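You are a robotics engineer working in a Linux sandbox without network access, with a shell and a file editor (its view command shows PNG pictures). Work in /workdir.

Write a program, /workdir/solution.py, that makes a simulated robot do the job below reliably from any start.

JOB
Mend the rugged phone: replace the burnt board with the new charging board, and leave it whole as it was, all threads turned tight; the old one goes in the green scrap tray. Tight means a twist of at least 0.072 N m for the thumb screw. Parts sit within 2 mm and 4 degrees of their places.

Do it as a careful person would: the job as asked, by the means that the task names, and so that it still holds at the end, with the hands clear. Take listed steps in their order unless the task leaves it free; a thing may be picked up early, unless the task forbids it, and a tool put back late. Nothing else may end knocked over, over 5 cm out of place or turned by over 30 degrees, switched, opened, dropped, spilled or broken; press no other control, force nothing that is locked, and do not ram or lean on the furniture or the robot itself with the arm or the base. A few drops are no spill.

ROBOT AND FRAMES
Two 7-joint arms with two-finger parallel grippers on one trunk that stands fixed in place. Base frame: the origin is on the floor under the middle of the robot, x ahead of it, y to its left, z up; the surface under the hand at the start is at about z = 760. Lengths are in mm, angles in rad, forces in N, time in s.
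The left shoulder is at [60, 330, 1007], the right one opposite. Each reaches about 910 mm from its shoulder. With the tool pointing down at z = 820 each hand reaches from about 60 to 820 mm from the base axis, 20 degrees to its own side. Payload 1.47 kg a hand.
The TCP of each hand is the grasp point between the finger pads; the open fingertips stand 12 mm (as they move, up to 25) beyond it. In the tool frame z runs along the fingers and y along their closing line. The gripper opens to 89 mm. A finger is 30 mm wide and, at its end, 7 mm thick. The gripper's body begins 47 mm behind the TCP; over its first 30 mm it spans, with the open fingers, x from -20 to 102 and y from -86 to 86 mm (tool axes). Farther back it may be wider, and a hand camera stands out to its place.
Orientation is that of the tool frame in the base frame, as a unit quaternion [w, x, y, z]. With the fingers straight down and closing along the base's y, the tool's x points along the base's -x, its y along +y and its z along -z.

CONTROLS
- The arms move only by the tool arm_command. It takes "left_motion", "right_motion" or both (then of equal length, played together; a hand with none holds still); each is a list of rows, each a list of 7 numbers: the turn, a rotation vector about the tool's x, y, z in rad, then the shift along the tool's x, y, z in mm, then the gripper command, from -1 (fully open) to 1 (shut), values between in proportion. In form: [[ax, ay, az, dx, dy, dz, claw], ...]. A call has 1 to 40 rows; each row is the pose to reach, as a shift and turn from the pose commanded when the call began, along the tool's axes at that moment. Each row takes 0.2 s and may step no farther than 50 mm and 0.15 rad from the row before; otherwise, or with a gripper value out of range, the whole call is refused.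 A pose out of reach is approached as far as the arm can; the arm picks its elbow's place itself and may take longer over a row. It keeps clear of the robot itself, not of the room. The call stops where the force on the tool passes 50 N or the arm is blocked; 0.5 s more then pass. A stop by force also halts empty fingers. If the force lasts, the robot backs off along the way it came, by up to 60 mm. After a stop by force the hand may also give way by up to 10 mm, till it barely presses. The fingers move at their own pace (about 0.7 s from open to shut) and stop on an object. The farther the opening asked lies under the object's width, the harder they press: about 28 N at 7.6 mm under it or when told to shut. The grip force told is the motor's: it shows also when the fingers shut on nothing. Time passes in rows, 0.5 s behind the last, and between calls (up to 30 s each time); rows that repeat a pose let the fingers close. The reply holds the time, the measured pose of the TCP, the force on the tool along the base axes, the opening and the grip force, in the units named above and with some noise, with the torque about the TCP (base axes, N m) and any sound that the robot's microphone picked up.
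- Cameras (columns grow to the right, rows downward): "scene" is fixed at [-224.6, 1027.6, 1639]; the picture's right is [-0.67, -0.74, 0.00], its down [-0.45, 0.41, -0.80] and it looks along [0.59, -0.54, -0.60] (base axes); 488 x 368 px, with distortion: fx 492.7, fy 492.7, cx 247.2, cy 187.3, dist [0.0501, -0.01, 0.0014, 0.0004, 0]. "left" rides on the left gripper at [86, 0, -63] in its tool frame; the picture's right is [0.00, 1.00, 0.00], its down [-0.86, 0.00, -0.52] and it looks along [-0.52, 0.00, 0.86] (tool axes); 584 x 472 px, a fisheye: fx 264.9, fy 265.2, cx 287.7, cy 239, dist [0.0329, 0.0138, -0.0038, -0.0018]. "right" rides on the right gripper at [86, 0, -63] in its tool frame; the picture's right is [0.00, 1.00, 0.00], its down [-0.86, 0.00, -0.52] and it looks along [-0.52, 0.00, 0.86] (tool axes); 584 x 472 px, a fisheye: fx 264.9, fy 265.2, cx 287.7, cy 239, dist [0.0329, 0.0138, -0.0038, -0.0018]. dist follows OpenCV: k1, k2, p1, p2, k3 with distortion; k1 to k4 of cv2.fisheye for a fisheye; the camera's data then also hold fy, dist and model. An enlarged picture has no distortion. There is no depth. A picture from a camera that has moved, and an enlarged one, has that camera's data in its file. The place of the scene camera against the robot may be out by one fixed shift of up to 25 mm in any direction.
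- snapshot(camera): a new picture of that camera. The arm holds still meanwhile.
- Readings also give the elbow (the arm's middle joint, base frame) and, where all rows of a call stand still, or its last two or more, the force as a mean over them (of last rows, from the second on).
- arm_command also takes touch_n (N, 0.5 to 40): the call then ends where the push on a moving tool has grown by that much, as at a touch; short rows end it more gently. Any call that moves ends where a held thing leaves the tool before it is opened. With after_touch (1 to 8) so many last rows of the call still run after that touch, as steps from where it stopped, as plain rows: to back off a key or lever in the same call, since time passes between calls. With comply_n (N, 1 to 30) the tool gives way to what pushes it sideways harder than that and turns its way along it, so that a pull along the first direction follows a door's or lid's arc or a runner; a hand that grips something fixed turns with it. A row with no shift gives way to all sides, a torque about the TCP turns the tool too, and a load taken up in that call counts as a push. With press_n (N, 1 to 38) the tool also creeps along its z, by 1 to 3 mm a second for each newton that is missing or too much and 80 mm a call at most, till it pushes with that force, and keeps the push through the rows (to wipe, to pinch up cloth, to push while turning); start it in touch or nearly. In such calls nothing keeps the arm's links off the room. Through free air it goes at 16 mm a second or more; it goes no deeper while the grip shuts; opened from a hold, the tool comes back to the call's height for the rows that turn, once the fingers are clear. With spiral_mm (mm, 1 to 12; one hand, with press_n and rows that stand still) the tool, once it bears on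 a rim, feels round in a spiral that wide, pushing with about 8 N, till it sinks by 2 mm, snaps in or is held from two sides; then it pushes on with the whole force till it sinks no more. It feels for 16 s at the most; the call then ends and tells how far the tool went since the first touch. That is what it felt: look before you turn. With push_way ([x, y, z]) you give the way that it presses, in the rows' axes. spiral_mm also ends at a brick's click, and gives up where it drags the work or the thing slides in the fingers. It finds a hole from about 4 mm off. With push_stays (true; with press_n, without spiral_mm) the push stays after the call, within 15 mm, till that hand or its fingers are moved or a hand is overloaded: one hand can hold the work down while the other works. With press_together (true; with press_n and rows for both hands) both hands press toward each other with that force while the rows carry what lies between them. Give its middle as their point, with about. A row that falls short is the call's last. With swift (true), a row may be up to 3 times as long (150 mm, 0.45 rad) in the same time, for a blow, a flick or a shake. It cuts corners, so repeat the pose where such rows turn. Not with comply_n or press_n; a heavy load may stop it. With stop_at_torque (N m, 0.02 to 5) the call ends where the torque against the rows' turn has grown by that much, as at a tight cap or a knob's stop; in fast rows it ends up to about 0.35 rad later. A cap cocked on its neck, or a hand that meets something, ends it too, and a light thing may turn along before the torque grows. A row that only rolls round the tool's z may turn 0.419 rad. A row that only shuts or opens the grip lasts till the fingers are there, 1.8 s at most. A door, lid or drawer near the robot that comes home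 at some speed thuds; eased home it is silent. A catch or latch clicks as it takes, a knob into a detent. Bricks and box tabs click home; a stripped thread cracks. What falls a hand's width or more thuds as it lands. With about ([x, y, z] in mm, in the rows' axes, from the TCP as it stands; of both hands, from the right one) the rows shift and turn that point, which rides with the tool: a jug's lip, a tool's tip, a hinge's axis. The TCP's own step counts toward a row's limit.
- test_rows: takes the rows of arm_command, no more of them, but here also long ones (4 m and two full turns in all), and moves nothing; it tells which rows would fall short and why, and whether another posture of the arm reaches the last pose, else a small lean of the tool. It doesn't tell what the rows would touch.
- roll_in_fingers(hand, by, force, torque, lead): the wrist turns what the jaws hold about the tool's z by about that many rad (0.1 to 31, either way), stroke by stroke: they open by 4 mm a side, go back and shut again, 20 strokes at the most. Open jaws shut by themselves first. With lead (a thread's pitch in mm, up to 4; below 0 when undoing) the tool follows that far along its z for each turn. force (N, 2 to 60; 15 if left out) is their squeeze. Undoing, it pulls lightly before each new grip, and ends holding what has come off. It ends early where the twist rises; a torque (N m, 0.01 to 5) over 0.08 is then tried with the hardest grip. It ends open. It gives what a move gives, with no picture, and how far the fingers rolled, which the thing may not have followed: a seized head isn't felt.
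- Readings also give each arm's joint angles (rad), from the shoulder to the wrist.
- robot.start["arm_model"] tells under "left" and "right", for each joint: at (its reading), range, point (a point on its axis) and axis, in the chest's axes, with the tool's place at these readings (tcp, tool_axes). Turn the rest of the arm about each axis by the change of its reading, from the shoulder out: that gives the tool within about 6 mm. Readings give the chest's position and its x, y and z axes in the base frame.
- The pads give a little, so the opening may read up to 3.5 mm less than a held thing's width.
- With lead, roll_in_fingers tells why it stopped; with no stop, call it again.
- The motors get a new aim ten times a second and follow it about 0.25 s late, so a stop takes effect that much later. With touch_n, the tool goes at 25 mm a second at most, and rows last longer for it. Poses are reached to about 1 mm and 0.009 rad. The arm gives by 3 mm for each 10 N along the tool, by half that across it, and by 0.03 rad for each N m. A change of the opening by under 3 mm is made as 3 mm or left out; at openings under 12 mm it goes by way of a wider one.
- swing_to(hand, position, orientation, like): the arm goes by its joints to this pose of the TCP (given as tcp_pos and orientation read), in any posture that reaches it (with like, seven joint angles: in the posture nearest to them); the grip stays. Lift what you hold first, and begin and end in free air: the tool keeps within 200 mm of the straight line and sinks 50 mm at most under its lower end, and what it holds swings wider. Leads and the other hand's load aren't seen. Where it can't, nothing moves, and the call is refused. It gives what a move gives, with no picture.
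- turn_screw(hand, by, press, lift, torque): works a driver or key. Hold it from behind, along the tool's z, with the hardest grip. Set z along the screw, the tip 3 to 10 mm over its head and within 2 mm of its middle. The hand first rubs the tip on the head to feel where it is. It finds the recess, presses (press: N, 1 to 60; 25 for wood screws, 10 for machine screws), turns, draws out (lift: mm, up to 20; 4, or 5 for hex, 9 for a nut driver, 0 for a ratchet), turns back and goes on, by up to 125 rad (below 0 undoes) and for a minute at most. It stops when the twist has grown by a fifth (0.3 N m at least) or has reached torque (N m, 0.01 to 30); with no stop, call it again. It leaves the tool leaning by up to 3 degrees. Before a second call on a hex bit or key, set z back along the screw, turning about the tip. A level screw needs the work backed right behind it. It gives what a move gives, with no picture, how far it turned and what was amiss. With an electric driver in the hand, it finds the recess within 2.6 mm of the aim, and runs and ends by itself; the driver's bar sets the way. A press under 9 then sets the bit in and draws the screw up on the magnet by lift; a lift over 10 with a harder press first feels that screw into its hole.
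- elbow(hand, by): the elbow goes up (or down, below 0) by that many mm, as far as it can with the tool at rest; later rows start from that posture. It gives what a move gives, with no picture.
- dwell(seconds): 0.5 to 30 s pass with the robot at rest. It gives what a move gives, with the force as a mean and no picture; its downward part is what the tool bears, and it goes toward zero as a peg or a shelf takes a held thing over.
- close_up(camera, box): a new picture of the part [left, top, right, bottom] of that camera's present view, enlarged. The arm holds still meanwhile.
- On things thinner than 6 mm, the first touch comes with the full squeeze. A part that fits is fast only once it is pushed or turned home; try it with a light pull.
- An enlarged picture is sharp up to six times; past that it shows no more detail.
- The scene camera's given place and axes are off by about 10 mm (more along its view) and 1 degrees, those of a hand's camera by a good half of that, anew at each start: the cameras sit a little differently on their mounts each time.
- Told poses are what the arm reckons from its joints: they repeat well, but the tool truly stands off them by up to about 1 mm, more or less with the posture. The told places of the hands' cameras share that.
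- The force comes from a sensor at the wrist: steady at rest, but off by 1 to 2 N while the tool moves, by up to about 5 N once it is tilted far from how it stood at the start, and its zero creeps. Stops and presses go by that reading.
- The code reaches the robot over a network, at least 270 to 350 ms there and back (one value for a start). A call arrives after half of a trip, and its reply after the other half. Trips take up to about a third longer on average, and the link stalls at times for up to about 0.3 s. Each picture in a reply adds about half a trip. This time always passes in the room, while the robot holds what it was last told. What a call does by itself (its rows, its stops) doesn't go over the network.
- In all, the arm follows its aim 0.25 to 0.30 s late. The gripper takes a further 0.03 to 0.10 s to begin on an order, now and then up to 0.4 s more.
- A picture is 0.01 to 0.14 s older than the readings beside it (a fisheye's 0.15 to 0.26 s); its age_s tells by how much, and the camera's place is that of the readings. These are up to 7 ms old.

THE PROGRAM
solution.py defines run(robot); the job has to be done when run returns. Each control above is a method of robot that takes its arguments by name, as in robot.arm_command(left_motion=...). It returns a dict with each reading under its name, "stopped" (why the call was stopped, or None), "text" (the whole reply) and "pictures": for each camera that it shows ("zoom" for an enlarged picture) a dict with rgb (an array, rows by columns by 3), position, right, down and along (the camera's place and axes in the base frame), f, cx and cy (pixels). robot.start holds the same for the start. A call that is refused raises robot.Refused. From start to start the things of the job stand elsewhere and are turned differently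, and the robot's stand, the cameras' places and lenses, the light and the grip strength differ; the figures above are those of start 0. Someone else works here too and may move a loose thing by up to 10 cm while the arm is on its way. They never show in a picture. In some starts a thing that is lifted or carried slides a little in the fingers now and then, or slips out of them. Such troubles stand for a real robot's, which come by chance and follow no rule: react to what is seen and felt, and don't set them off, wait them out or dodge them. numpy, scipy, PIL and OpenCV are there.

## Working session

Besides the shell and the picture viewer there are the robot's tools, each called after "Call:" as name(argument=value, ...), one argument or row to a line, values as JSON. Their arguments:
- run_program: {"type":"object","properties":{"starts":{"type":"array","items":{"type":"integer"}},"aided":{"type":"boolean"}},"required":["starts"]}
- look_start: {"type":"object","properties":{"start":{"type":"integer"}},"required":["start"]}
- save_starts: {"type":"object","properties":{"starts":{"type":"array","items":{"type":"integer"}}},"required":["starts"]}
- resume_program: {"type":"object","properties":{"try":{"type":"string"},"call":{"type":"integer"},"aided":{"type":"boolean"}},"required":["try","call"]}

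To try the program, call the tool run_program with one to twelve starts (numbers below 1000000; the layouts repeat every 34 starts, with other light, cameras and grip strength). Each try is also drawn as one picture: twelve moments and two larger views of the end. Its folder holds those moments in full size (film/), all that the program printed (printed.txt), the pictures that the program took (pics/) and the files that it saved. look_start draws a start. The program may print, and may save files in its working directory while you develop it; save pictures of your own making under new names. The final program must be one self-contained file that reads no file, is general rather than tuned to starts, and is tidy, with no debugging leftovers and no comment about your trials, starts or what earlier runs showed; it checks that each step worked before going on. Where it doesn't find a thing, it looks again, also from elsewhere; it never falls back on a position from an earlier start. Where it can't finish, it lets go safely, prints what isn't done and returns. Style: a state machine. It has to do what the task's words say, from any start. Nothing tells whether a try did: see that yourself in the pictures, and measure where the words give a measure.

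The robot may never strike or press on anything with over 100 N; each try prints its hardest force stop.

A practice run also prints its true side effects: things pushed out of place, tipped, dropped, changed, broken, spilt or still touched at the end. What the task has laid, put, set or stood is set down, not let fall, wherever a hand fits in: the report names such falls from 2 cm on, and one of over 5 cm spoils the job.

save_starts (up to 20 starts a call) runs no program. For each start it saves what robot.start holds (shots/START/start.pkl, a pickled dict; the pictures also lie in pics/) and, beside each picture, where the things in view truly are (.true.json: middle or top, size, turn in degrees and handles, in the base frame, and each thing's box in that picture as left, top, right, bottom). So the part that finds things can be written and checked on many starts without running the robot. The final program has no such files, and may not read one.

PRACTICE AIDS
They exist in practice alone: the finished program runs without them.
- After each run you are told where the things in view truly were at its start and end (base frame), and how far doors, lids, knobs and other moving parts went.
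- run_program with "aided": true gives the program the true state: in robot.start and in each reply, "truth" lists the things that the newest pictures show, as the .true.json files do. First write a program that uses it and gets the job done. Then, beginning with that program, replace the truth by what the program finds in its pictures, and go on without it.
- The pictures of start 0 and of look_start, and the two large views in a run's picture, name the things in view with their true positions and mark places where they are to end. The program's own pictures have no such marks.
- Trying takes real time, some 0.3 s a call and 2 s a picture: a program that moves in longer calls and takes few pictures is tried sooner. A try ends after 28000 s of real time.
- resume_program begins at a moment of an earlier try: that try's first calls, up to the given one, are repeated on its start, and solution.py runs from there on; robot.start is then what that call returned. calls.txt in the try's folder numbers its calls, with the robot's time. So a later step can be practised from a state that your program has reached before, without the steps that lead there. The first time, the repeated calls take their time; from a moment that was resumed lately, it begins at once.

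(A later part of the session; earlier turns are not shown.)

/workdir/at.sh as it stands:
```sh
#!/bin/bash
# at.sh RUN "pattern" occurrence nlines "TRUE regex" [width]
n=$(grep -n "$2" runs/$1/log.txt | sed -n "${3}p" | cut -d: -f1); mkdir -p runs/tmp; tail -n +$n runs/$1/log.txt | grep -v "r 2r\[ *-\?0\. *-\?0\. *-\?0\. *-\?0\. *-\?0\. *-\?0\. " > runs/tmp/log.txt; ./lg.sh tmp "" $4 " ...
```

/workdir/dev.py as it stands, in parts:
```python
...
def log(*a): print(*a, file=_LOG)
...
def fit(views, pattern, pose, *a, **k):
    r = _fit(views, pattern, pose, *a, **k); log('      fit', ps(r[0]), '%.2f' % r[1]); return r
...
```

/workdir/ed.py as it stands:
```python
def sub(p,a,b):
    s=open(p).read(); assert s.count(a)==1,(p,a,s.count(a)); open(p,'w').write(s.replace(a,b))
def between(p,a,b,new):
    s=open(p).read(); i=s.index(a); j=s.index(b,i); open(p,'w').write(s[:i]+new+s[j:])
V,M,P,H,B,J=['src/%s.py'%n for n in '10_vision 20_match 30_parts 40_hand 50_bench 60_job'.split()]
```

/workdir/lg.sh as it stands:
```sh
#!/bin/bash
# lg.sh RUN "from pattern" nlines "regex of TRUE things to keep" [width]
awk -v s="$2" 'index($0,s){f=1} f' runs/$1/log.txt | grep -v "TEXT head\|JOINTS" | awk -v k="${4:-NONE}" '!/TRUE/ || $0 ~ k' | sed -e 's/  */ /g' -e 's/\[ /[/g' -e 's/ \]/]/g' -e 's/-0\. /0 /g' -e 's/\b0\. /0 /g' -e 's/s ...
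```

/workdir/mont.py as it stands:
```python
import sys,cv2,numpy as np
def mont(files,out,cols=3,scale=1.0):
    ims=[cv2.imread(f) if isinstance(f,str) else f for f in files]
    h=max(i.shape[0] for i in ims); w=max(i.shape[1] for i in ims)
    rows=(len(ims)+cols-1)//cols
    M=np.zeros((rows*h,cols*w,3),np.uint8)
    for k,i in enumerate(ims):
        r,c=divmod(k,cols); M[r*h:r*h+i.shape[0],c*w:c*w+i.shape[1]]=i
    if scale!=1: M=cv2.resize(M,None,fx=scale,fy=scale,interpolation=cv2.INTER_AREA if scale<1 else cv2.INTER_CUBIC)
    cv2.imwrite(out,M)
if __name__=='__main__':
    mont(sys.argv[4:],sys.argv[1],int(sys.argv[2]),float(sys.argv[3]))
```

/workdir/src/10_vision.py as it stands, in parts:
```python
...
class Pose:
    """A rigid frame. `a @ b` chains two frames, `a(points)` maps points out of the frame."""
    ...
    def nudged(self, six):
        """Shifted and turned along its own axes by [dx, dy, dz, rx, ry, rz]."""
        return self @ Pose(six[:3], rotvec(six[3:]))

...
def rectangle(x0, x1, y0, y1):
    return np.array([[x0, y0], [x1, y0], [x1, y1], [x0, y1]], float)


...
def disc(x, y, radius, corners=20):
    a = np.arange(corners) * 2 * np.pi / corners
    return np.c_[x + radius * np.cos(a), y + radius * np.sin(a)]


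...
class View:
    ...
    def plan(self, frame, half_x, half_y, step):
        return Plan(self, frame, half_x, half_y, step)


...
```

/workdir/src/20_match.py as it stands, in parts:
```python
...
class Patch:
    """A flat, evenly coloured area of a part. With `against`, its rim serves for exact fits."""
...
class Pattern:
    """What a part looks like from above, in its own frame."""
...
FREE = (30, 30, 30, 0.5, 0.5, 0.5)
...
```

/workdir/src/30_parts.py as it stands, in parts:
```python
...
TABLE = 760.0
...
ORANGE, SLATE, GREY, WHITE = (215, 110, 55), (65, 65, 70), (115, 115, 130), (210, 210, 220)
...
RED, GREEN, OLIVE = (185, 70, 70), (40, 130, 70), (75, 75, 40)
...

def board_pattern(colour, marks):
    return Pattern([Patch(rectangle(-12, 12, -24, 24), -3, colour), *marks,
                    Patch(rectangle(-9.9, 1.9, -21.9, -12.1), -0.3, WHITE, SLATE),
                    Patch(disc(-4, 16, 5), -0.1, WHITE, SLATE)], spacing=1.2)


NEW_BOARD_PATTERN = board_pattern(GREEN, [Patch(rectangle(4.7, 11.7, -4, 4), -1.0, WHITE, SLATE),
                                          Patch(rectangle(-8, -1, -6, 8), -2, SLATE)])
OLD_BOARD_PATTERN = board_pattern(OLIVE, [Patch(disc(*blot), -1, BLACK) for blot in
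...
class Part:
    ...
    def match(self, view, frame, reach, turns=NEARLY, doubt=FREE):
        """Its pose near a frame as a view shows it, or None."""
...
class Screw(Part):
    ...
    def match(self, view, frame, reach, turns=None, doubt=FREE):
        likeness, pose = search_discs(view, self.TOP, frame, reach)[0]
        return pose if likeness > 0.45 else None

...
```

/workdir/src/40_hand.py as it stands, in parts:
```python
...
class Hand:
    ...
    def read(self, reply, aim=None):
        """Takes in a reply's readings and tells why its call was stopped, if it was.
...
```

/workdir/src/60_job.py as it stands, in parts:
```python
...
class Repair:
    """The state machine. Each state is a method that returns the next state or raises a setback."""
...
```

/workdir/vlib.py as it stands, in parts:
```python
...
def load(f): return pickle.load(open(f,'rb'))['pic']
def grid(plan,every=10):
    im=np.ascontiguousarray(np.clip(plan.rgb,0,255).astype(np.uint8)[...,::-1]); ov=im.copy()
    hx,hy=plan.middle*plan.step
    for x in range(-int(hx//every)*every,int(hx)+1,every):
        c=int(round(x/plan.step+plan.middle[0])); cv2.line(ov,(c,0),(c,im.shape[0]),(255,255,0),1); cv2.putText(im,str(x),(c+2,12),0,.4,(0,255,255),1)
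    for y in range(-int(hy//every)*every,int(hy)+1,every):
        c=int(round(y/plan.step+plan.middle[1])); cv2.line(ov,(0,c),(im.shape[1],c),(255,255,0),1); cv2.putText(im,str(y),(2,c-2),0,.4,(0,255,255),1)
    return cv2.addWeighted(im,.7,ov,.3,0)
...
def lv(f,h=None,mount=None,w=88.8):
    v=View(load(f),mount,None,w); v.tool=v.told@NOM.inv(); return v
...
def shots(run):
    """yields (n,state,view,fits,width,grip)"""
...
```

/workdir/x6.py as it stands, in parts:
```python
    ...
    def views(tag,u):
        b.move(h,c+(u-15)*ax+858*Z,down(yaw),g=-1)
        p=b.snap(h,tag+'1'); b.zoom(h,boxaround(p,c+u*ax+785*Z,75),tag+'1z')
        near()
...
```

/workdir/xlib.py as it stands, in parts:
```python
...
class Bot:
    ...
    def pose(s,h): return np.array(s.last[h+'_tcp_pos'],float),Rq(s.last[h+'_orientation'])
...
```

```bash
cd /workdir; ./at.sh 029_start117 "STATE BOARD_IN" 1 75 "charging" | grep -v "close_up" | tail -48
```

```text
 TRUE charging board [722, -178, 789] -86 3
 #207 t438 r 8r[0 0 0 -3.42 0.67 8.82 0.19] T4 -> [722.5, -172.5, 809.7] F[0.8, 2, 1.3] w48.1/28 TOUCH6
 TRUE charging board [723, -177, 785] -86 3
 TEXT the right tool went since the first touch: [-1.5, -0.3, 0.7]
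 TRUE charging board [722, -178, 786] -85 3
 #209 t457 r 3r[0 0 0 2.36 -0.34 -5.96 0.19] -> [720, -174.5, 814.5] F[0.6, 1.5, 0.7] w48.1/28 
 TRUE charging board [720, -180, 790] -85 3
 TRUE charging board [720, -179, 790] -85 3
 fit [719.53 -177.59 792.61] yaw -84.27 tilt 2.00 0.82
 fit [719.53 -177.59 792.6] yaw -84.28 tilt 2.01 0.82
 fit [719.58 -177.18 793.44] yaw -83.16 tilt 0.43 0.91
 #212 t461 r 3r[0 0 0.02 -0.45 1.78 1.78 0.19] T5 -> [721.4, -174, 813.2] F[0.4, 1.8, 0] w48.1/28 
 TRUE charging board [721, -179, 789] -86 3
 #213 t463 r 8r[0 0 0 -3.28 0.85 8.79 0.19] T4 -> [721.8, -174, 812.1] F[1.1, 2, 1.2] w48.1/28 TOUCH5
 TRUE charging board [722, -179, 788] -86 3
 TEXT the right tool went since the first touch: [1.8, 2.7, -2.4]
 TRUE charging board [724, -176, 786] -84 4
 #215 t474 r 3r[0 0 0 2.45 -0.51 -6.45 0.19] -> [724, -171.1, 816.8] F[0.6, 1, 0.1] w48.1/28 
 TRUE charging board [724, -176, 793] -84 4
 TRUE charging board [724, -176, 792] -84 4
 fit [722.84 -174.37 794.57] yaw -83.63 tilt 3.26 0.87
 fit [722.84 -174.37 794.57] yaw -83.63 tilt 3.27 0.87
 fit [722.89 -173.94 795.37] yaw -82.35 tilt 0.99 0.93
 #218 t478 r 3r[-0.03 0.01 0.03 -2.79 -1.26 2.21 0.19] T5 -> [722.8, -173.6, 813.3] F[0.9, 1.6, 0.5] w48.1/28 
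 TRUE charging board [723, -178, 789] -86 3
 #219 t479 r 8r[0 0 0 -3.34 0.55 8.79 0.19] T4 -> [723.7, -173.5, 811.8] F[0.7, 1.6, 1.5] w48.1/28 TOUCH6
 TRUE charging board [724, -178, 788] -86 3
 TEXT the right tool went since the first touch: [0.4, 0.5, -2.2]
 TRUE charging board [723, -178, 786] -85 4
 #221 t491 r 3r[0 0 0 2.59 -0.49 -6.4 0.19] -> [723.5, -173, 817.1] F[0.7, 1.5, 0.4] w48.1/28 
 TRUE charging board [723, -178, 793] -85 4
 #222 t493 r 6r[0 0 0 7.46 -1.4 -18.5 0.19] -> [723.3, -172.8, 836.6] F[1.1, 1.6, 0] w48.1/28 
 TRUE charging board [723, -178, 813] -85 4
SETBACK Setback the new board does not go in
STATE BOARD_IN after call 222
 #223 t497 r 13r[-0.63 0.1 1.56 91.92 -105.32 51.99 0.19] -> [608, -79.5, 830.5] F[-0.5, -0.3, -0.1] w48.1/27 
 TRUE charging board [607, -79, 807] 178 3
 TRUE charging board [606, -79, 806] 178 3
 fit [605.31 -77.75 809.61] yaw 179.22 tilt 2.01 0.91
 fit [605.45 -77.5 808.88] yaw 176.69 tilt 3.13 0.75
 fit [605.33 -77.7 809.55] yaw 179.92 tilt 0.25 0.83
 #226 t501 r 5r[0 0 0 -13.05 2.22 32.45 0.19] T4 -> [607.4, -79.3, 795.3] F[-0.5, -0.4, -0.2] w48.1/28 
 TRUE charging board [606, -79, 771] 178 3
 #227 t503 r 11r[0 0 0 -5.86 0.97 14.86 0.19] T3 -> [607.7, -79.4, 788.5] F[-0.1, -0.7, 0.2] w48.1/28 TOUCH7
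 TRUE charging board [606, -79, 764] 178 3
 #228 t504 r 1r[0 0 0 0 0 0 -0.26] -> [607.6, -79.4, 788.4] F[-0.17, -0.64, -0.16] w55.9/0 
 TRUE charging board [606, -80, 763] 178 0
 #229 t506 r 4r[0 0 0 19.07 -3.15 -48.27 -0.26] -> [607.4, -79.4, 840] F[-0.4, -0.8, -0.4] w55.9/0 
```

```bash
cd /workdir; ./at.sh 029_start117 "STATE BOARD_IN" 1 34 "charging" 140 | grep -v "close_up"; ./at.sh 029_start117 "STATE BOARD_IN" 2 400 "charging" 140 | grep "STATE\|SETB\|TRUE\|TOUCH" | awk '/TRUE/{printf "%s", substr($0,21); next} {print substr($0,1,60)}' | head -24
```

```text
STATE BOARD_IN after call 190
 #191 t411 r 12r[0.2 -0.31 -1.14 -66.89 291.74 -45.13 -0.26] -> [717.7, -140.1, 862.5] F[-0.1, -0.1, 0.2] w55.9/0 
 fit [716.07 -120.46 795.] yaw -84.47 tilt 0.00 0.89
 #195 t417 r 16r[-0.29 0.26 1.65 76.71 -103.34 23.39 -0.26] -> [606.9, -73.6, 839.6] F[-0.2, -0.4, -0.5] w55.9/0 
 fit [601.15 -76.9 765.91] yaw -178.98 tilt 3.63 0.92
 fit [601.15 -76.9 765.91] yaw -178.98 tilt 3.63 0.92
 #198 t420 r 1r[0.01 0 -0.02 -8.26 2.88 14.08 -0.26] -> [604.3, -76.2, 823.5] F[0.1, -0.3, -0.2] w55.9/0 
 #199 t422 r 4r[0 0 0 -10.64 0.12 29.13 -0.26] T6 -> [603.8, -76.6, 791.9] F[-0.6, -0.6, -0.2] w55.9/0 
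 #200 t424 r 4r[0 0 0 -1.71 0 4.7 -0.26] T4 -> [604.4, -77.1, 787.3] F[-0.3, -0.6, -0.2] w55.9/0 
 #201 t426 r 1r[0 0 0 0 0 0 0.19] -> [604.3, -77.1, 787.2] F[-0.27, -0.56, -0.01] w48.1/28 
 TRUE charging board [602, -79, 763] -180 0
 #202 t428 r 5r[0 0 0 4.11 -0.01 -11.27 0.19] -> [604.3, -77.3, 799.1] F[-0.4, -0.6, -0.2] w48.1/28 
 TRUE charging board [602, -79, 775] -180 0
 #203 t432 r 15r[0.63 -0.03 -1.53 120.09 98.64 10.62 0.19] -> [722.1, -173.4, 830.4] F[0.4, 1.3, 0.3] w48.1/28 
 TRUE charging board [722, -178, 806] -86 3
 TRUE charging board [722, -179, 806] -86 3
 fit [721.22 -174.78 809.76] yaw -85.98 tilt 8.51 0.75
 fit [721.55 -176.71 808.29] yaw -85.06 tilt 2.53 0.83
 fit [721.59 -176.27 809.15] yaw -83.77 tilt 0.19 0.92
 #206 t436 r 8r[0 0 0.01 -5.77 1.34 15.69 0.19] T5 -> [722.1, -173.5, 813.5] F[0.5, 1.2, 0.4] w48.1/28 
 TRUE charging board [722, -178, 789] -86 3
 #207 t438 r 8r[0 0 0 -3.42 0.67 8.82 0.19] T4 -> [722.5, -172.5, 809.7] F[0.8, 2, 1.3] w48.1/28 TOUCH6
 TRUE charging board [723, -177, 785] -86 3
 TEXT the right tool went since the first touch: [-1.5, -0.3, 0.7]
 TRUE charging board [722, -178, 786] -85 3
 #209 t457 r 3r[0 0 0 2.36 -0.34 -5.96 0.19] -> [720, -174.5, 814.5] F[0.6, 1.5, 0.7] w48.1/28 
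 TRUE charging board [720, -180, 790] -85 3
 TRUE charging board [720, -179, 790] -85 3
 fit [719.53 -177.59 792.61] yaw -84.27 tilt 2.00 0.82
STATE BOARD_IN after call 222
 [607, -79, 807] 178 3 [606, -79, 806] 178 3 [606, -79, 771] 178 3 #227 t503 r 11r[0 0 0 -5.86 0.97 14.86 0.19] T3 -> [607.7, 
 [606, -79, 764] 178 3 [606, -80, 763] 178 0 [606, -80, 775] 178 0 [723, -179, 806] -86 3 [724, -179, 789] -85 11 #246 t537 r 9r[0 0 0 -4.78 0.76 8.32 0.19] T4 -> [723.9, -1
 [723, -178, 788] -85 11 [721, -178, 787] -83 10 [720, -179, 791] -84 11 #251 t560 r 4r[0.02 0 0.03 -3. 3.39 2.98 0.19] T5 -> [724.9
 [723, -179, 789] -85 11 [723, -170, 788] -81 11 [723, -168, 791] -81 11 [723, -178, 789] -84 12 #257 t580 r 9r[0 0 0 -5.06 1.17 8.1 0.19] T4 -> [725.4, -17
 [724, -178, 788] -84 11 [723, -169, 788] -83 12 [723, -169, 792] -83 12 [723, -168, 811] -83 12SETBACK Setback the new board does not go in
STATE BOARD_IN after call 260
 [605, -80, 804] 180 11 [605, -79, 769] 177 8 #265 t605 r 11r[0 0 0 -7.11 1.61 14.24 0.19] T3 -> [604.4, 
 [605, -79, 767] 177 8 [605, -80, 807] 177 8SETBACK Setback there is no level footing for the new board
STATE BOARD_IN after call 266
 [595, -540, 805] 177 8 [596, -541, 772] 178 4 #271 t618 r 11r[0 0 0 -6.36 0.77 14.66 0.19] T3 -> [598.3, 
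 [596, -541, 765] 178 4 [596, -541, 763] 178 0 [596, -541, 763] 179 0 [596, -541, 774] 179 0 [724, -179, 806] -85 0 [723, -178, 806] -85 0 [724, -178, 790] -85 0 #290 t652 r 8r[0 0 0 -3.2 -0.08 8.95 0.19] T4 -> [723.2, -1
 [725, -178, 787] -85 0 [722, -178, 784] -84 1 [722, -178, 784] -84 0STATE SPEAKER_IN after call 300
 #313 t697 r 11r[0 0 0 0 0.1 12.94 0.05] T4 -> [721.5, -175.
 [723, -178, 784] -84 0STATE BATTERY_IN after call 323
 #336 t745 r 14r[0 0 0 0.05 -0.07 15.98 0.05] T4 -> [716.7, 
 [722, -177, 784] -84 0STATE SHELL_ON after call 346
 #359 t787 r 16r[0 0 0 0.09 -0.03 18.98 0.91] T4 -> [716.5, 
 [723, -178, 784] -85 0STATE SCREWS_IN after call 364
 #382 t820 r 9r[0 0 0 0.02 0.03 9.73 0.95] T4 -> [708.9, -43
 #403 t856 r 9r[0 0 0 0.06 -0.08 9.66 0.95] T4 -> [723.7, -1
 [722, -178, 784] -85 0STATE TIGHTEN after call 408
 [723, -178, 784] -85 0 [723, -178, 784] -84 0 [724, -178, 784] -84 0 [723, -178, 784] -84 0 [723, -178, 784] -85 0 [723, -178, 784] -84 0 [723, -178, 784] -85 0 [723, -178, 784] -84 0
```

```bash
cd /workdir; cat > t41.py <<'E'
from vlib import *
import os
from multiprocessing import Pool
def variant(against,z=-3,grow=0):
    p=NEW_BOARD_PATTERN.patches
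    return Pattern([Patch(rectangle(-12-grow,12+grow,-24-grow,24+grow),z,GREEN,against)]+p[1:],1.2)
VAR={'old':NEW_BOARD_PATTERN,'grey':variant((90,70,80)),'dark':variant((60,40,50))}
def one(run):
    L=open(f'runs/{run}/log.txt').read().split('\n'); T={}; last=None; pend=[]
    for l in L:
        m=re.match(r'\s+TRUE charging board \[(.*?)\] (\S+) (\S+)',l)
        if m: last=(np.array(eval(m[1])),float(m[2]),float(m[3]))
        m=re.match(r'\s+#(\d+) close_up',l)
        if m: T[int(m[1])]=last
    out=[]
    for n,state,mk,fits,w in shots(run):
        if state not in('FETCH_BOARD','BOARD_IN') or not fits: continue
        p,t,a=max(fits,key=lambda f:f[2])
        if a<.8 or abs(p.p[2]-795)<.01: continue
        v=mk(); held=v.width<49 and abs(v.width-36)>2 and abs(v.width-31)>2
        tr=T.get(n)
        if held and (tr is None or tr[2]>0): continue
        kind='held'+v.hand[0] if held else {766:'table',777:'stand',787:'phone'}.get(min((766,777,787),key=lambda z:abs(z-p.p[2])))
        z0={'table':766,'stand':777,'phone':786.8}.get(kind)
        for k,pat in VAR.items():
            q,ag=fit([v],pat,p.nudged([.3,.3,0,0,0,.01]),FREE,0.6*np.array([2,1.3,.8,.5]))
            out.append((kind,k,q.p[2]-z0 if z0 else 0,*np.degrees(q.R[2,:2]),ag))
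    return out
runs=[os.path.basename(r) for r in glob.glob('runs/029_*')+glob.glob('runs/026_*')]
R=sum(Pool(4).map(one,runs),[])
for kind in sorted({r[0] for r in R}):
    for k in VAR:
        a=np.array([r[2:] for r in R if r[0]==kind and r[1]==k]); print(kind,k,len(a),'mean',a.mean(0),'sd',a.std(0),'max',np.abs(a[:,:3]).max(0),'minag %.2f'%a[:,3].min())
E
nproc; python3 t41.py
```

```text
2
heldl old 13 mean [ 0.    0.53 -1.09  0.89] sd [0.   1.41 1.52 0.06] max [0.   3.89 3.98] minag 0.75
heldl grey 13 mean [ 0.   -0.46 -1.98  0.77] sd [0.   0.89 0.91 0.06] max [0.   2.07 4.08] minag 0.64
heldl dark 13 mean [ 0.    0.22 -0.75  0.76] sd [0.   1.72 0.89 0.05] max [0.   3.53 2.49] minag 0.68
heldr old 11 mean [ 0.    0.54 -0.34  0.88] sd [0.   0.6  1.55 0.05] max [0.   1.97 2.4 ] minag 0.79
heldr grey 11 mean [ 0.   -1.28  0.36  0.66] sd [0.   2.22 0.63 0.05] max [0.   3.57 1.13] minag 0.55
heldr dark 11 mean [ 0.   -0.96  0.09  0.73] sd [0.   2.39 0.77 0.08] max [0.   3.93 1.15] minag 0.59
phone old 16 mean [-0.01 -0.42  0.74  0.92] sd [0.23 0.23 0.63 0.06] max [0.46 0.93 1.83] minag 0.84
phone grey 16 mean [-2.43 -2.28  0.85  0.8 ] sd [0.26 2.06 0.55 0.01] max [2.97 3.44 1.37] minag 0.78
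phone dark 16 mean [-2.33 -1.85  0.85  0.83] sd [0.25 1.79 0.6  0.03] max [2.74 3.28 1.4 ] minag 0.78
stand old 21 mean [-0.35  0.88 -0.04  0.96] sd [0.46 0.9  0.54 0.04] max [1.26 2.21 1.35] minag 0.92
stand grey 21 mean [-5.63  1.17 -3.33  0.78] sd [0.72 0.84 0.73 0.03] max [6.67 2.76 4.34] minag 0.69
stand dark 21 mean [-4.94  2.16 -2.99  0.8 ] sd [0.84 2.23 1.38 0.04] max [6.4  7.27 4.26] minag 0.74
table old 31 mean [0.09 0.68 0.21 0.97] sd [1.67 1.06 1.42 0.05] max [4.07 3.22 3.33] minag 0.86
table grey 31 mean [-3.65 -0.85 -0.66  0.78] sd [1.62 2.53 2.26 0.04] max [8.91 4.82 4.09] minag 0.65
table dark 31 mean [-3.13 -0.47 -0.66  0.83] sd [1.39 2.   2.   0.03] max [5.85 3.62 3.62] minag 0.77
```

```bash
cd /workdir; sed -i "s/^VAR=.*/VAR={'d.3':variant((60,40,50),grow=-.3),'d.45':variant((60,40,50),grow=-.45),'d.6':variant((60,40,50),grow=-.6),'g.45':variant((90,70,80),grow=-.45)}/" t41.py; sed -i 's/Pool(4)/Pool(2)/' t41.py; python3 t41.py
```

```text
heldl d.3 13 mean [ 0.    0.56 -0.63  0.88] sd [0.   0.48 0.47 0.04] max [0.   1.95 1.22] minag 0.83
heldl d.45 13 mean [ 0.    0.77 -0.2   0.88] sd [0.   0.5  0.4  0.03] max [0.   1.78 0.75] minag 0.84
heldl d.6 13 mean [0.   0.72 0.5  0.86] sd [0.   0.59 0.64 0.04] max [0.   1.69 1.52] minag 0.79
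heldl g.45 13 mean [ 0.    0.58 -1.16  0.87] sd [0.   1.   0.45 0.07] max [0.   3.23 1.95] minag 0.74
heldr d.3 11 mean [ 0.   -0.    0.03  0.79] sd [0.   0.83 0.33 0.08] max [0.   1.21 0.69] minag 0.64
heldr d.45 11 mean [ 0.    0.33 -0.16  0.84] sd [0.   0.71 0.29 0.07] max [0.   1.97 0.74] minag 0.69
heldr d.6 11 mean [ 0.    0.86 -0.34  0.83] sd [0.   1.11 0.36 0.05] max [0.   2.92 0.92] minag 0.74
heldr g.45 11 mean [ 0.    0.36 -0.25  0.7 ] sd [0.   0.26 0.3  0.06] max [0.   0.8  0.73] minag 0.60
phone d.3 16 mean [-0.51 -0.3   0.27  0.92] sd [0.25 0.73 0.23 0.02] max [1.07 1.09 0.6 ] minag 0.86
phone d.45 16 mean [ 0.41  0.35 -0.04  0.94] sd [0.25 0.4  0.18 0.03] max [0.85 1.19 0.5 ] minag 0.89
phone d.6 16 mean [ 1.42  0.71 -0.22  0.9 ] sd [0.27 0.91 0.21 0.03] max [1.92 1.88 0.7 ] minag 0.82
phone g.45 16 mean [ 0.24  0.06 -0.    0.92] sd [0.24 0.13 0.21 0.03] max [0.66 0.28 0.41] minag 0.88
stand d.3 21 mean [-1.44  0.51 -0.9   1.  ] sd [0.27 0.27 0.12 0.  ] max [1.83 1.   1.12] minag 0.99
stand d.45 21 mean [ 0.13  0.28 -0.12  0.99] sd [0.21 0.24 0.13 0.01] max [0.51 0.77 0.34] minag 0.96
stand d.6 21 mean [ 2.   -0.03  2.04  0.91] sd [0.19 0.35 0.89 0.04] max [2.42 0.82 3.03] minag 0.86
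stand g.45 21 mean [-0.68  0.1  -0.74  0.96] sd [0.2  0.25 0.1  0.01] max [1.04 0.53 1.03] minag 0.93
table d.3 31 mean [-0.48  0.19 -0.33  0.94] sd [1.28 0.85 0.64 0.06] max [2.42 2.31 1.51] minag 0.81
table d.45 31 mean [ 0.76  0.42 -0.19  0.95] sd [1.44 0.84 0.28 0.03] max [4.09 3.36 0.82] minag 0.90
table d.6 31 mean [2.23 0.58 0.81 0.91] sd [1.87 1.19 1.62 0.03] max [6.14 3.68 3.59] minag 0.84
table g.45 31 mean [ 0.14  0.09 -0.38  0.93] sd [1.23 0.49 0.55 0.04] max [3.13 1.56 1.44] minag 0.80
```

```bash
cd /workdir; python3 - <<'E'
from ed import *
between(P,'def board_pattern','NEW_BOARD_PATTERN =','''def board_pattern(colour, marks, against=None):
    return Pattern([Patch(rectangle(-11.58, 11.58, -23.58, 23.58), -3, colour, against), *marks,
                    Patch(rectangle(-9.9, 1.9, -21.9, -12.1), -0.3, WHITE, SLATE),
                    Patch(disc(-4, 16, 5), -0.1, WHITE, SLATE)], spacing=1.2)


''')
sub(P,"Patch(rectangle(-8, -1, -6, 8), -2, SLATE)])","Patch(rectangle(-8, -1, -6, 8), -2, SLATE)], against=(66, 46, 56))")
E
cat t33.py
```

```text
"""offline parking on surveyed runs"""
from vlib import *
class Rb:
    def __init__(s): s.start=pickle.load(open('shots/0/start.pkl','rb'))
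ims=[]
for r in sys.argv[1:]:
    d=pickle.load(open(sorted(glob.glob(f'runs/{r}/state_*FETCH*'))[0],'rb'))
    job=Repair(Rb()); job.right.mount=Pose(*d['right']['mount'][1:]); job.phone.pose=job.shell.pose=Pose(*d['phone']['pose'][1:]); job.tray=Pose(*d['tray'][1:])
    V=[f for f in sorted(glob.glob(f'runs/{r}/p*.pkl'),key=lambda f:int(f.split('/p')[-1][:-4])) if b'fisheye' in open(f,'rb').read()][-4:]
    job.overviews=[lv(f,'right',None,12) for f in V]
    lk=[search(v, SHELL_PATTERN, Pose((*v.camera.p[:2], PHONE_TOP)), 260, ALL_ROUND, 3.0)[0] for v in job.overviews] if 'L' in sys.argv[0] else []
    t=time.time(); job.map_bench(); B=job.bench
    b=job.new_board; b.grip=BOARD_END_GRIPS[0]; job.spare_tray=b.pose@Pose((36,0,0)); p0=b.pose.p
    pl=[lv(f,'right',job.right.mount,12).plan(Pose(B.points[140,70]),280,560,4) for f in V]
    im=np.where((B.points[...,1:2]>-200),pl[2].rgb,pl[0].rgb); im=np.where(B.points[...,1:2]>0,pl[3].rgb,im)[...,::-1].astype(np.uint8).copy()
    im[~B.bare]=im[~B.bare]//3; im[B.raised]=(0,0,200); im=cv2.resize(im,None,fx=1.7,fy=1.7)
    out=[]
    def put(hand,part,grasp):
        hand.hold=grasp.inv()@part.pose; hand.pose=grasp
        try: g=job.parking_place(hand,part)
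        except Setback: out.append(part.name[:7]+' NONE'); return
        part.pose=g; c=(pl[0].cell(g(raised(rectangle(-part.size[0],part.size[0],-part.size[1],part.size[1]),0)))*1.7).astype(np.int32)
        cv2.polylines(im,[c],True,(255,255,0),2); out.append('%d,%d/%d'%(g.p[0],g.p[1],np.degrees(g.yaw)))
    put(job.left,b,job.grasp_of(job.left,b)[0])
    for part in (*job.screws,job.shell,job.battery,job.speaker):
        part.pose=job.phone.pose@part.seat; put(job.right,part,part.pose@part.grip.pose)
    if not job.right_reaches(b.pose,job.board_grip(),8):
        g=b.pose@b.grip.pose; b.grip=job.board_grip(); out.append('regrip'); put(job.right,b,g)
    print(r[-3:],p0[:2].round(),*out,'%.1fs'%(time.time()-t),['%.2f'%l for l,_ in lk] or '')
    ims.append(im[::-1])
mont(ims,'v/a.png',6)
```

```bash
cd /workdir; python3 t33.py $(cd runs; ls -d 029_*)
```

```text
107 [708. 170.] 524,-342/-157 588,-302/-67 508,-434/-89 back sh NONE 660,-278/-180 784,-394/-180 4.7s 
108 [781.  53.] 464,-354/-180 532,-322/-89 468,-442/-89 688,-182/-89 620,-334/-89 532,-394/-180 4.7s 
109 [843. 131.] new boa NONE 609,-354/-89 609,-422/-89 613,-542/-89 629,-686/-89 673,-374/-180 regrip 805,-186/-180 5.4s 
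110 [738.  74.] 500,-334/-180 504,-194/-89 512,-462/-89 732,-242/-89 596,-42/-45 772,-450/-157 4.7s 
111 [646. 438.] 484,-354/-135 468,-446/-89 532,-302/-67 728,-378/-89 588,66/-67 460,186/0 5.0s 
112 [713. 442.] 528,-338/-135 516,-426/-112 596,-394/-135 516,-558/-89 692,-262/-180 636,-342/-135 5.3s 
113 [857. 124.] 633,-334/-135 613,-238/-89 717,-318/-45 back sh NONE 645,-442/-67 681,-270/-45 5.0s 
114 [770.  76.] 549,-342/-180 561,-430/-89 633,-410/-89 back sh NONE 637,-474/-89 773,-298/-157 5.5s 
115 [832.  62.] 535,-386/45 519,-482/-67 619,-366/-67 739,-202/-67 519,-558/-89 703,-42/-89 5.6s 
116 [759.  59.] 507,-358/-180 575,-350/-89 511,-446/-89 743,-226/-89 651,-342/-89 579,-430/-180 4.8s 
117 [866. 139.] 620,-278/-180 608,-366/-89 688,-310/-89 664,-430/-112 616,-174/-180 speaker NONE 5.5s 
118 [810.  59.] 559,-330/-180 639,-318/-45 567,-426/-67 back sh NONE 751,-318/-45 639,-390/-67 5.1s 
```

View /workdir/v/a.png

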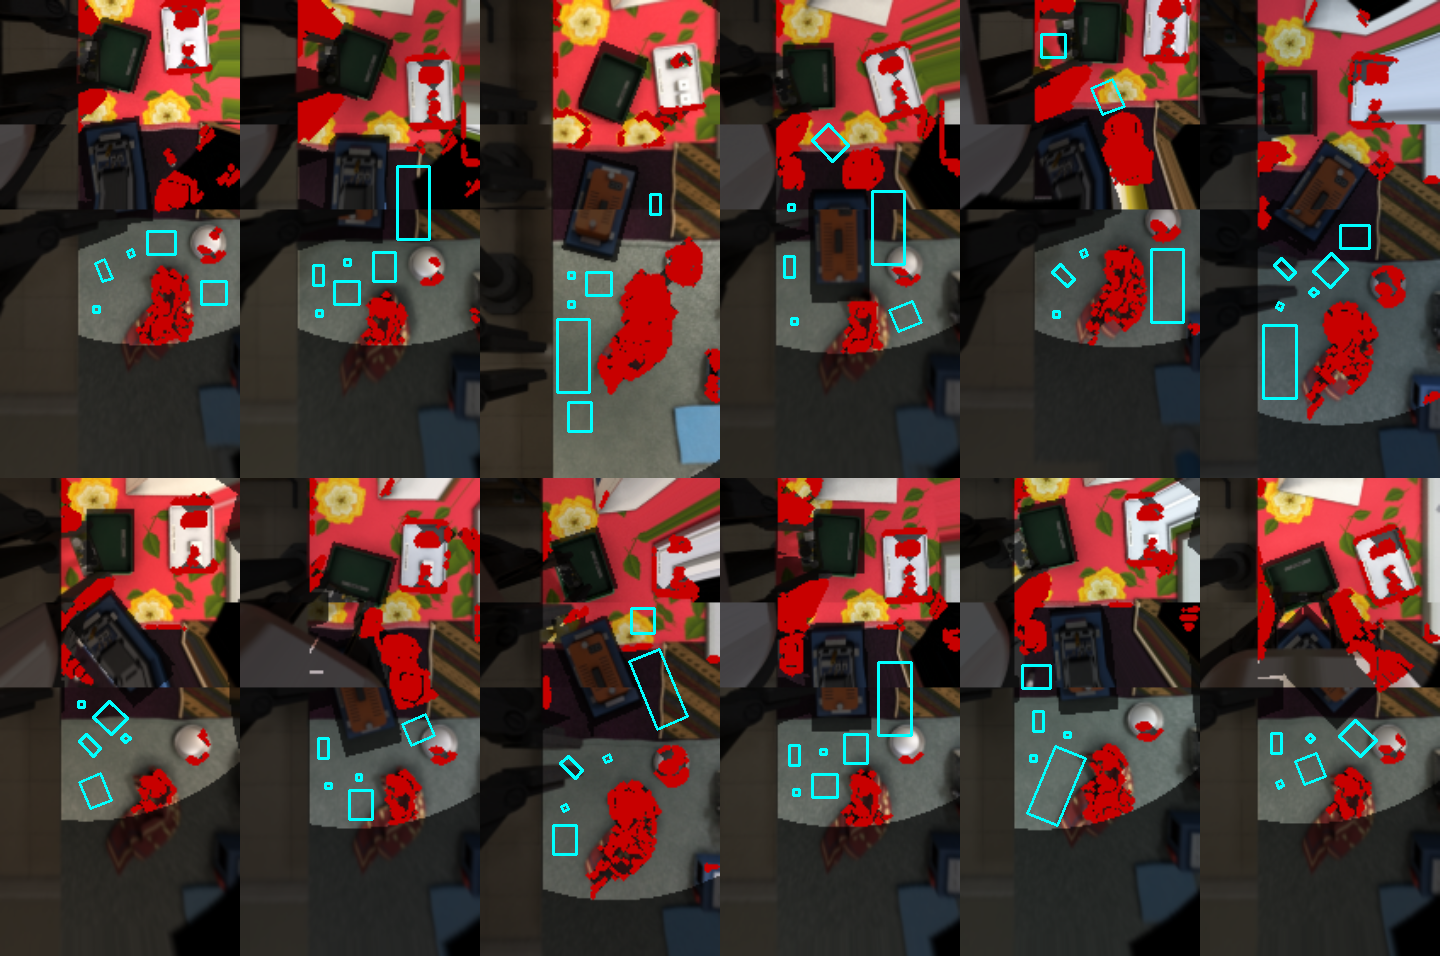

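```bash
cd /workdir; cat > blib.py <<'E'
from vlib import *
class Rb:
    def __init__(s): s.start=pickle.load(open('shots/0/start.pkl','rb'))
def surveyed(r):
    f=sorted(glob.glob(f'runs/{r}/state_*FETCH*'))[0]; n=int(f.split('state_')[1][:3]); d=pickle.load(open(f,'rb'))
    job=Repair(Rb()); job.right.mount=Pose(*d['right']['mount'][1:]); job.phone.pose=job.shell.pose=Pose(*d['phone']['pose'][1:]); job.tray=Pose(*d['tray'][1:])
    V=[f for f in sorted(glob.glob(f'runs/{r}/p*.pkl'),key=lambda f:int(f.split('/p')[-1][:-4])) if int(f.split('/p')[-1][:-4])<n and b'fisheye' in open(f,'rb').read()][-4:]
    job.overviews=[lv(f,'right',None,12) for f in V]
    job.views=[lv(f,'right',job.right.mount,12) for f in V]
    return job
E
cat > t42.py <<'E'
from blib import *
for r in sys.argv[1:]:
    job=surveyed(r); out=[]
    for a,b,c in ((2,3,(job.phone.pose.p[0]+20,60)),(1,2,(job.phone.pose.p[0]+20,60)),(0,1,(job.phone.pose.p[0]+130,-330))):
        P=[job.views[k].plan(Pose((*c,TABLE)),110,110,2.) for k in (a,b)]
        g=[cv2.cvtColor(p.rgb,cv2.COLOR_RGB2GRAY) for p in P]
        s,_=cv2.phaseCorrelate(g[0],g[1],cv2.createHanningWindow(g[0].shape[::-1],cv2.CV_32F)); out.append(np.round(np.array(s)*2,1))
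    print(r,*out)
job=surveyed(sys.argv[1])
mont([cv2.resize(grid(v.plan(Pose((700,-30,TABLE)),180,180,1.),50),None,fx=1.2,fy=1.2)[::-1] for v in job.views[1:]],'v/a.png',3)
E
python3 t42.py 029_start109 029_start107 029_start108 029_start113 029_start117 029_start118
```

```text
029_start109 [ 0.2 -0.7] [ 0.  -0.9] [-0.5 -0.4]
029_start107 [ 0.6 -0.4] [-1.1  0.4] [  9.7 -26.8]
029_start108 [ 0.9 -0.5] [-0.4 -0.1] [ 0.3 -4.1]
029_start113 [ 0.9 -0.9] [-0.   0.2] [-1.5 -5.2]
029_start117 [-0.3  0.1] [0.3 0.3] [-1.3 -5.8]
029_start118 [-0.1 -0.9] [-0.5 -0.9] [-0.9 -6. ]
```

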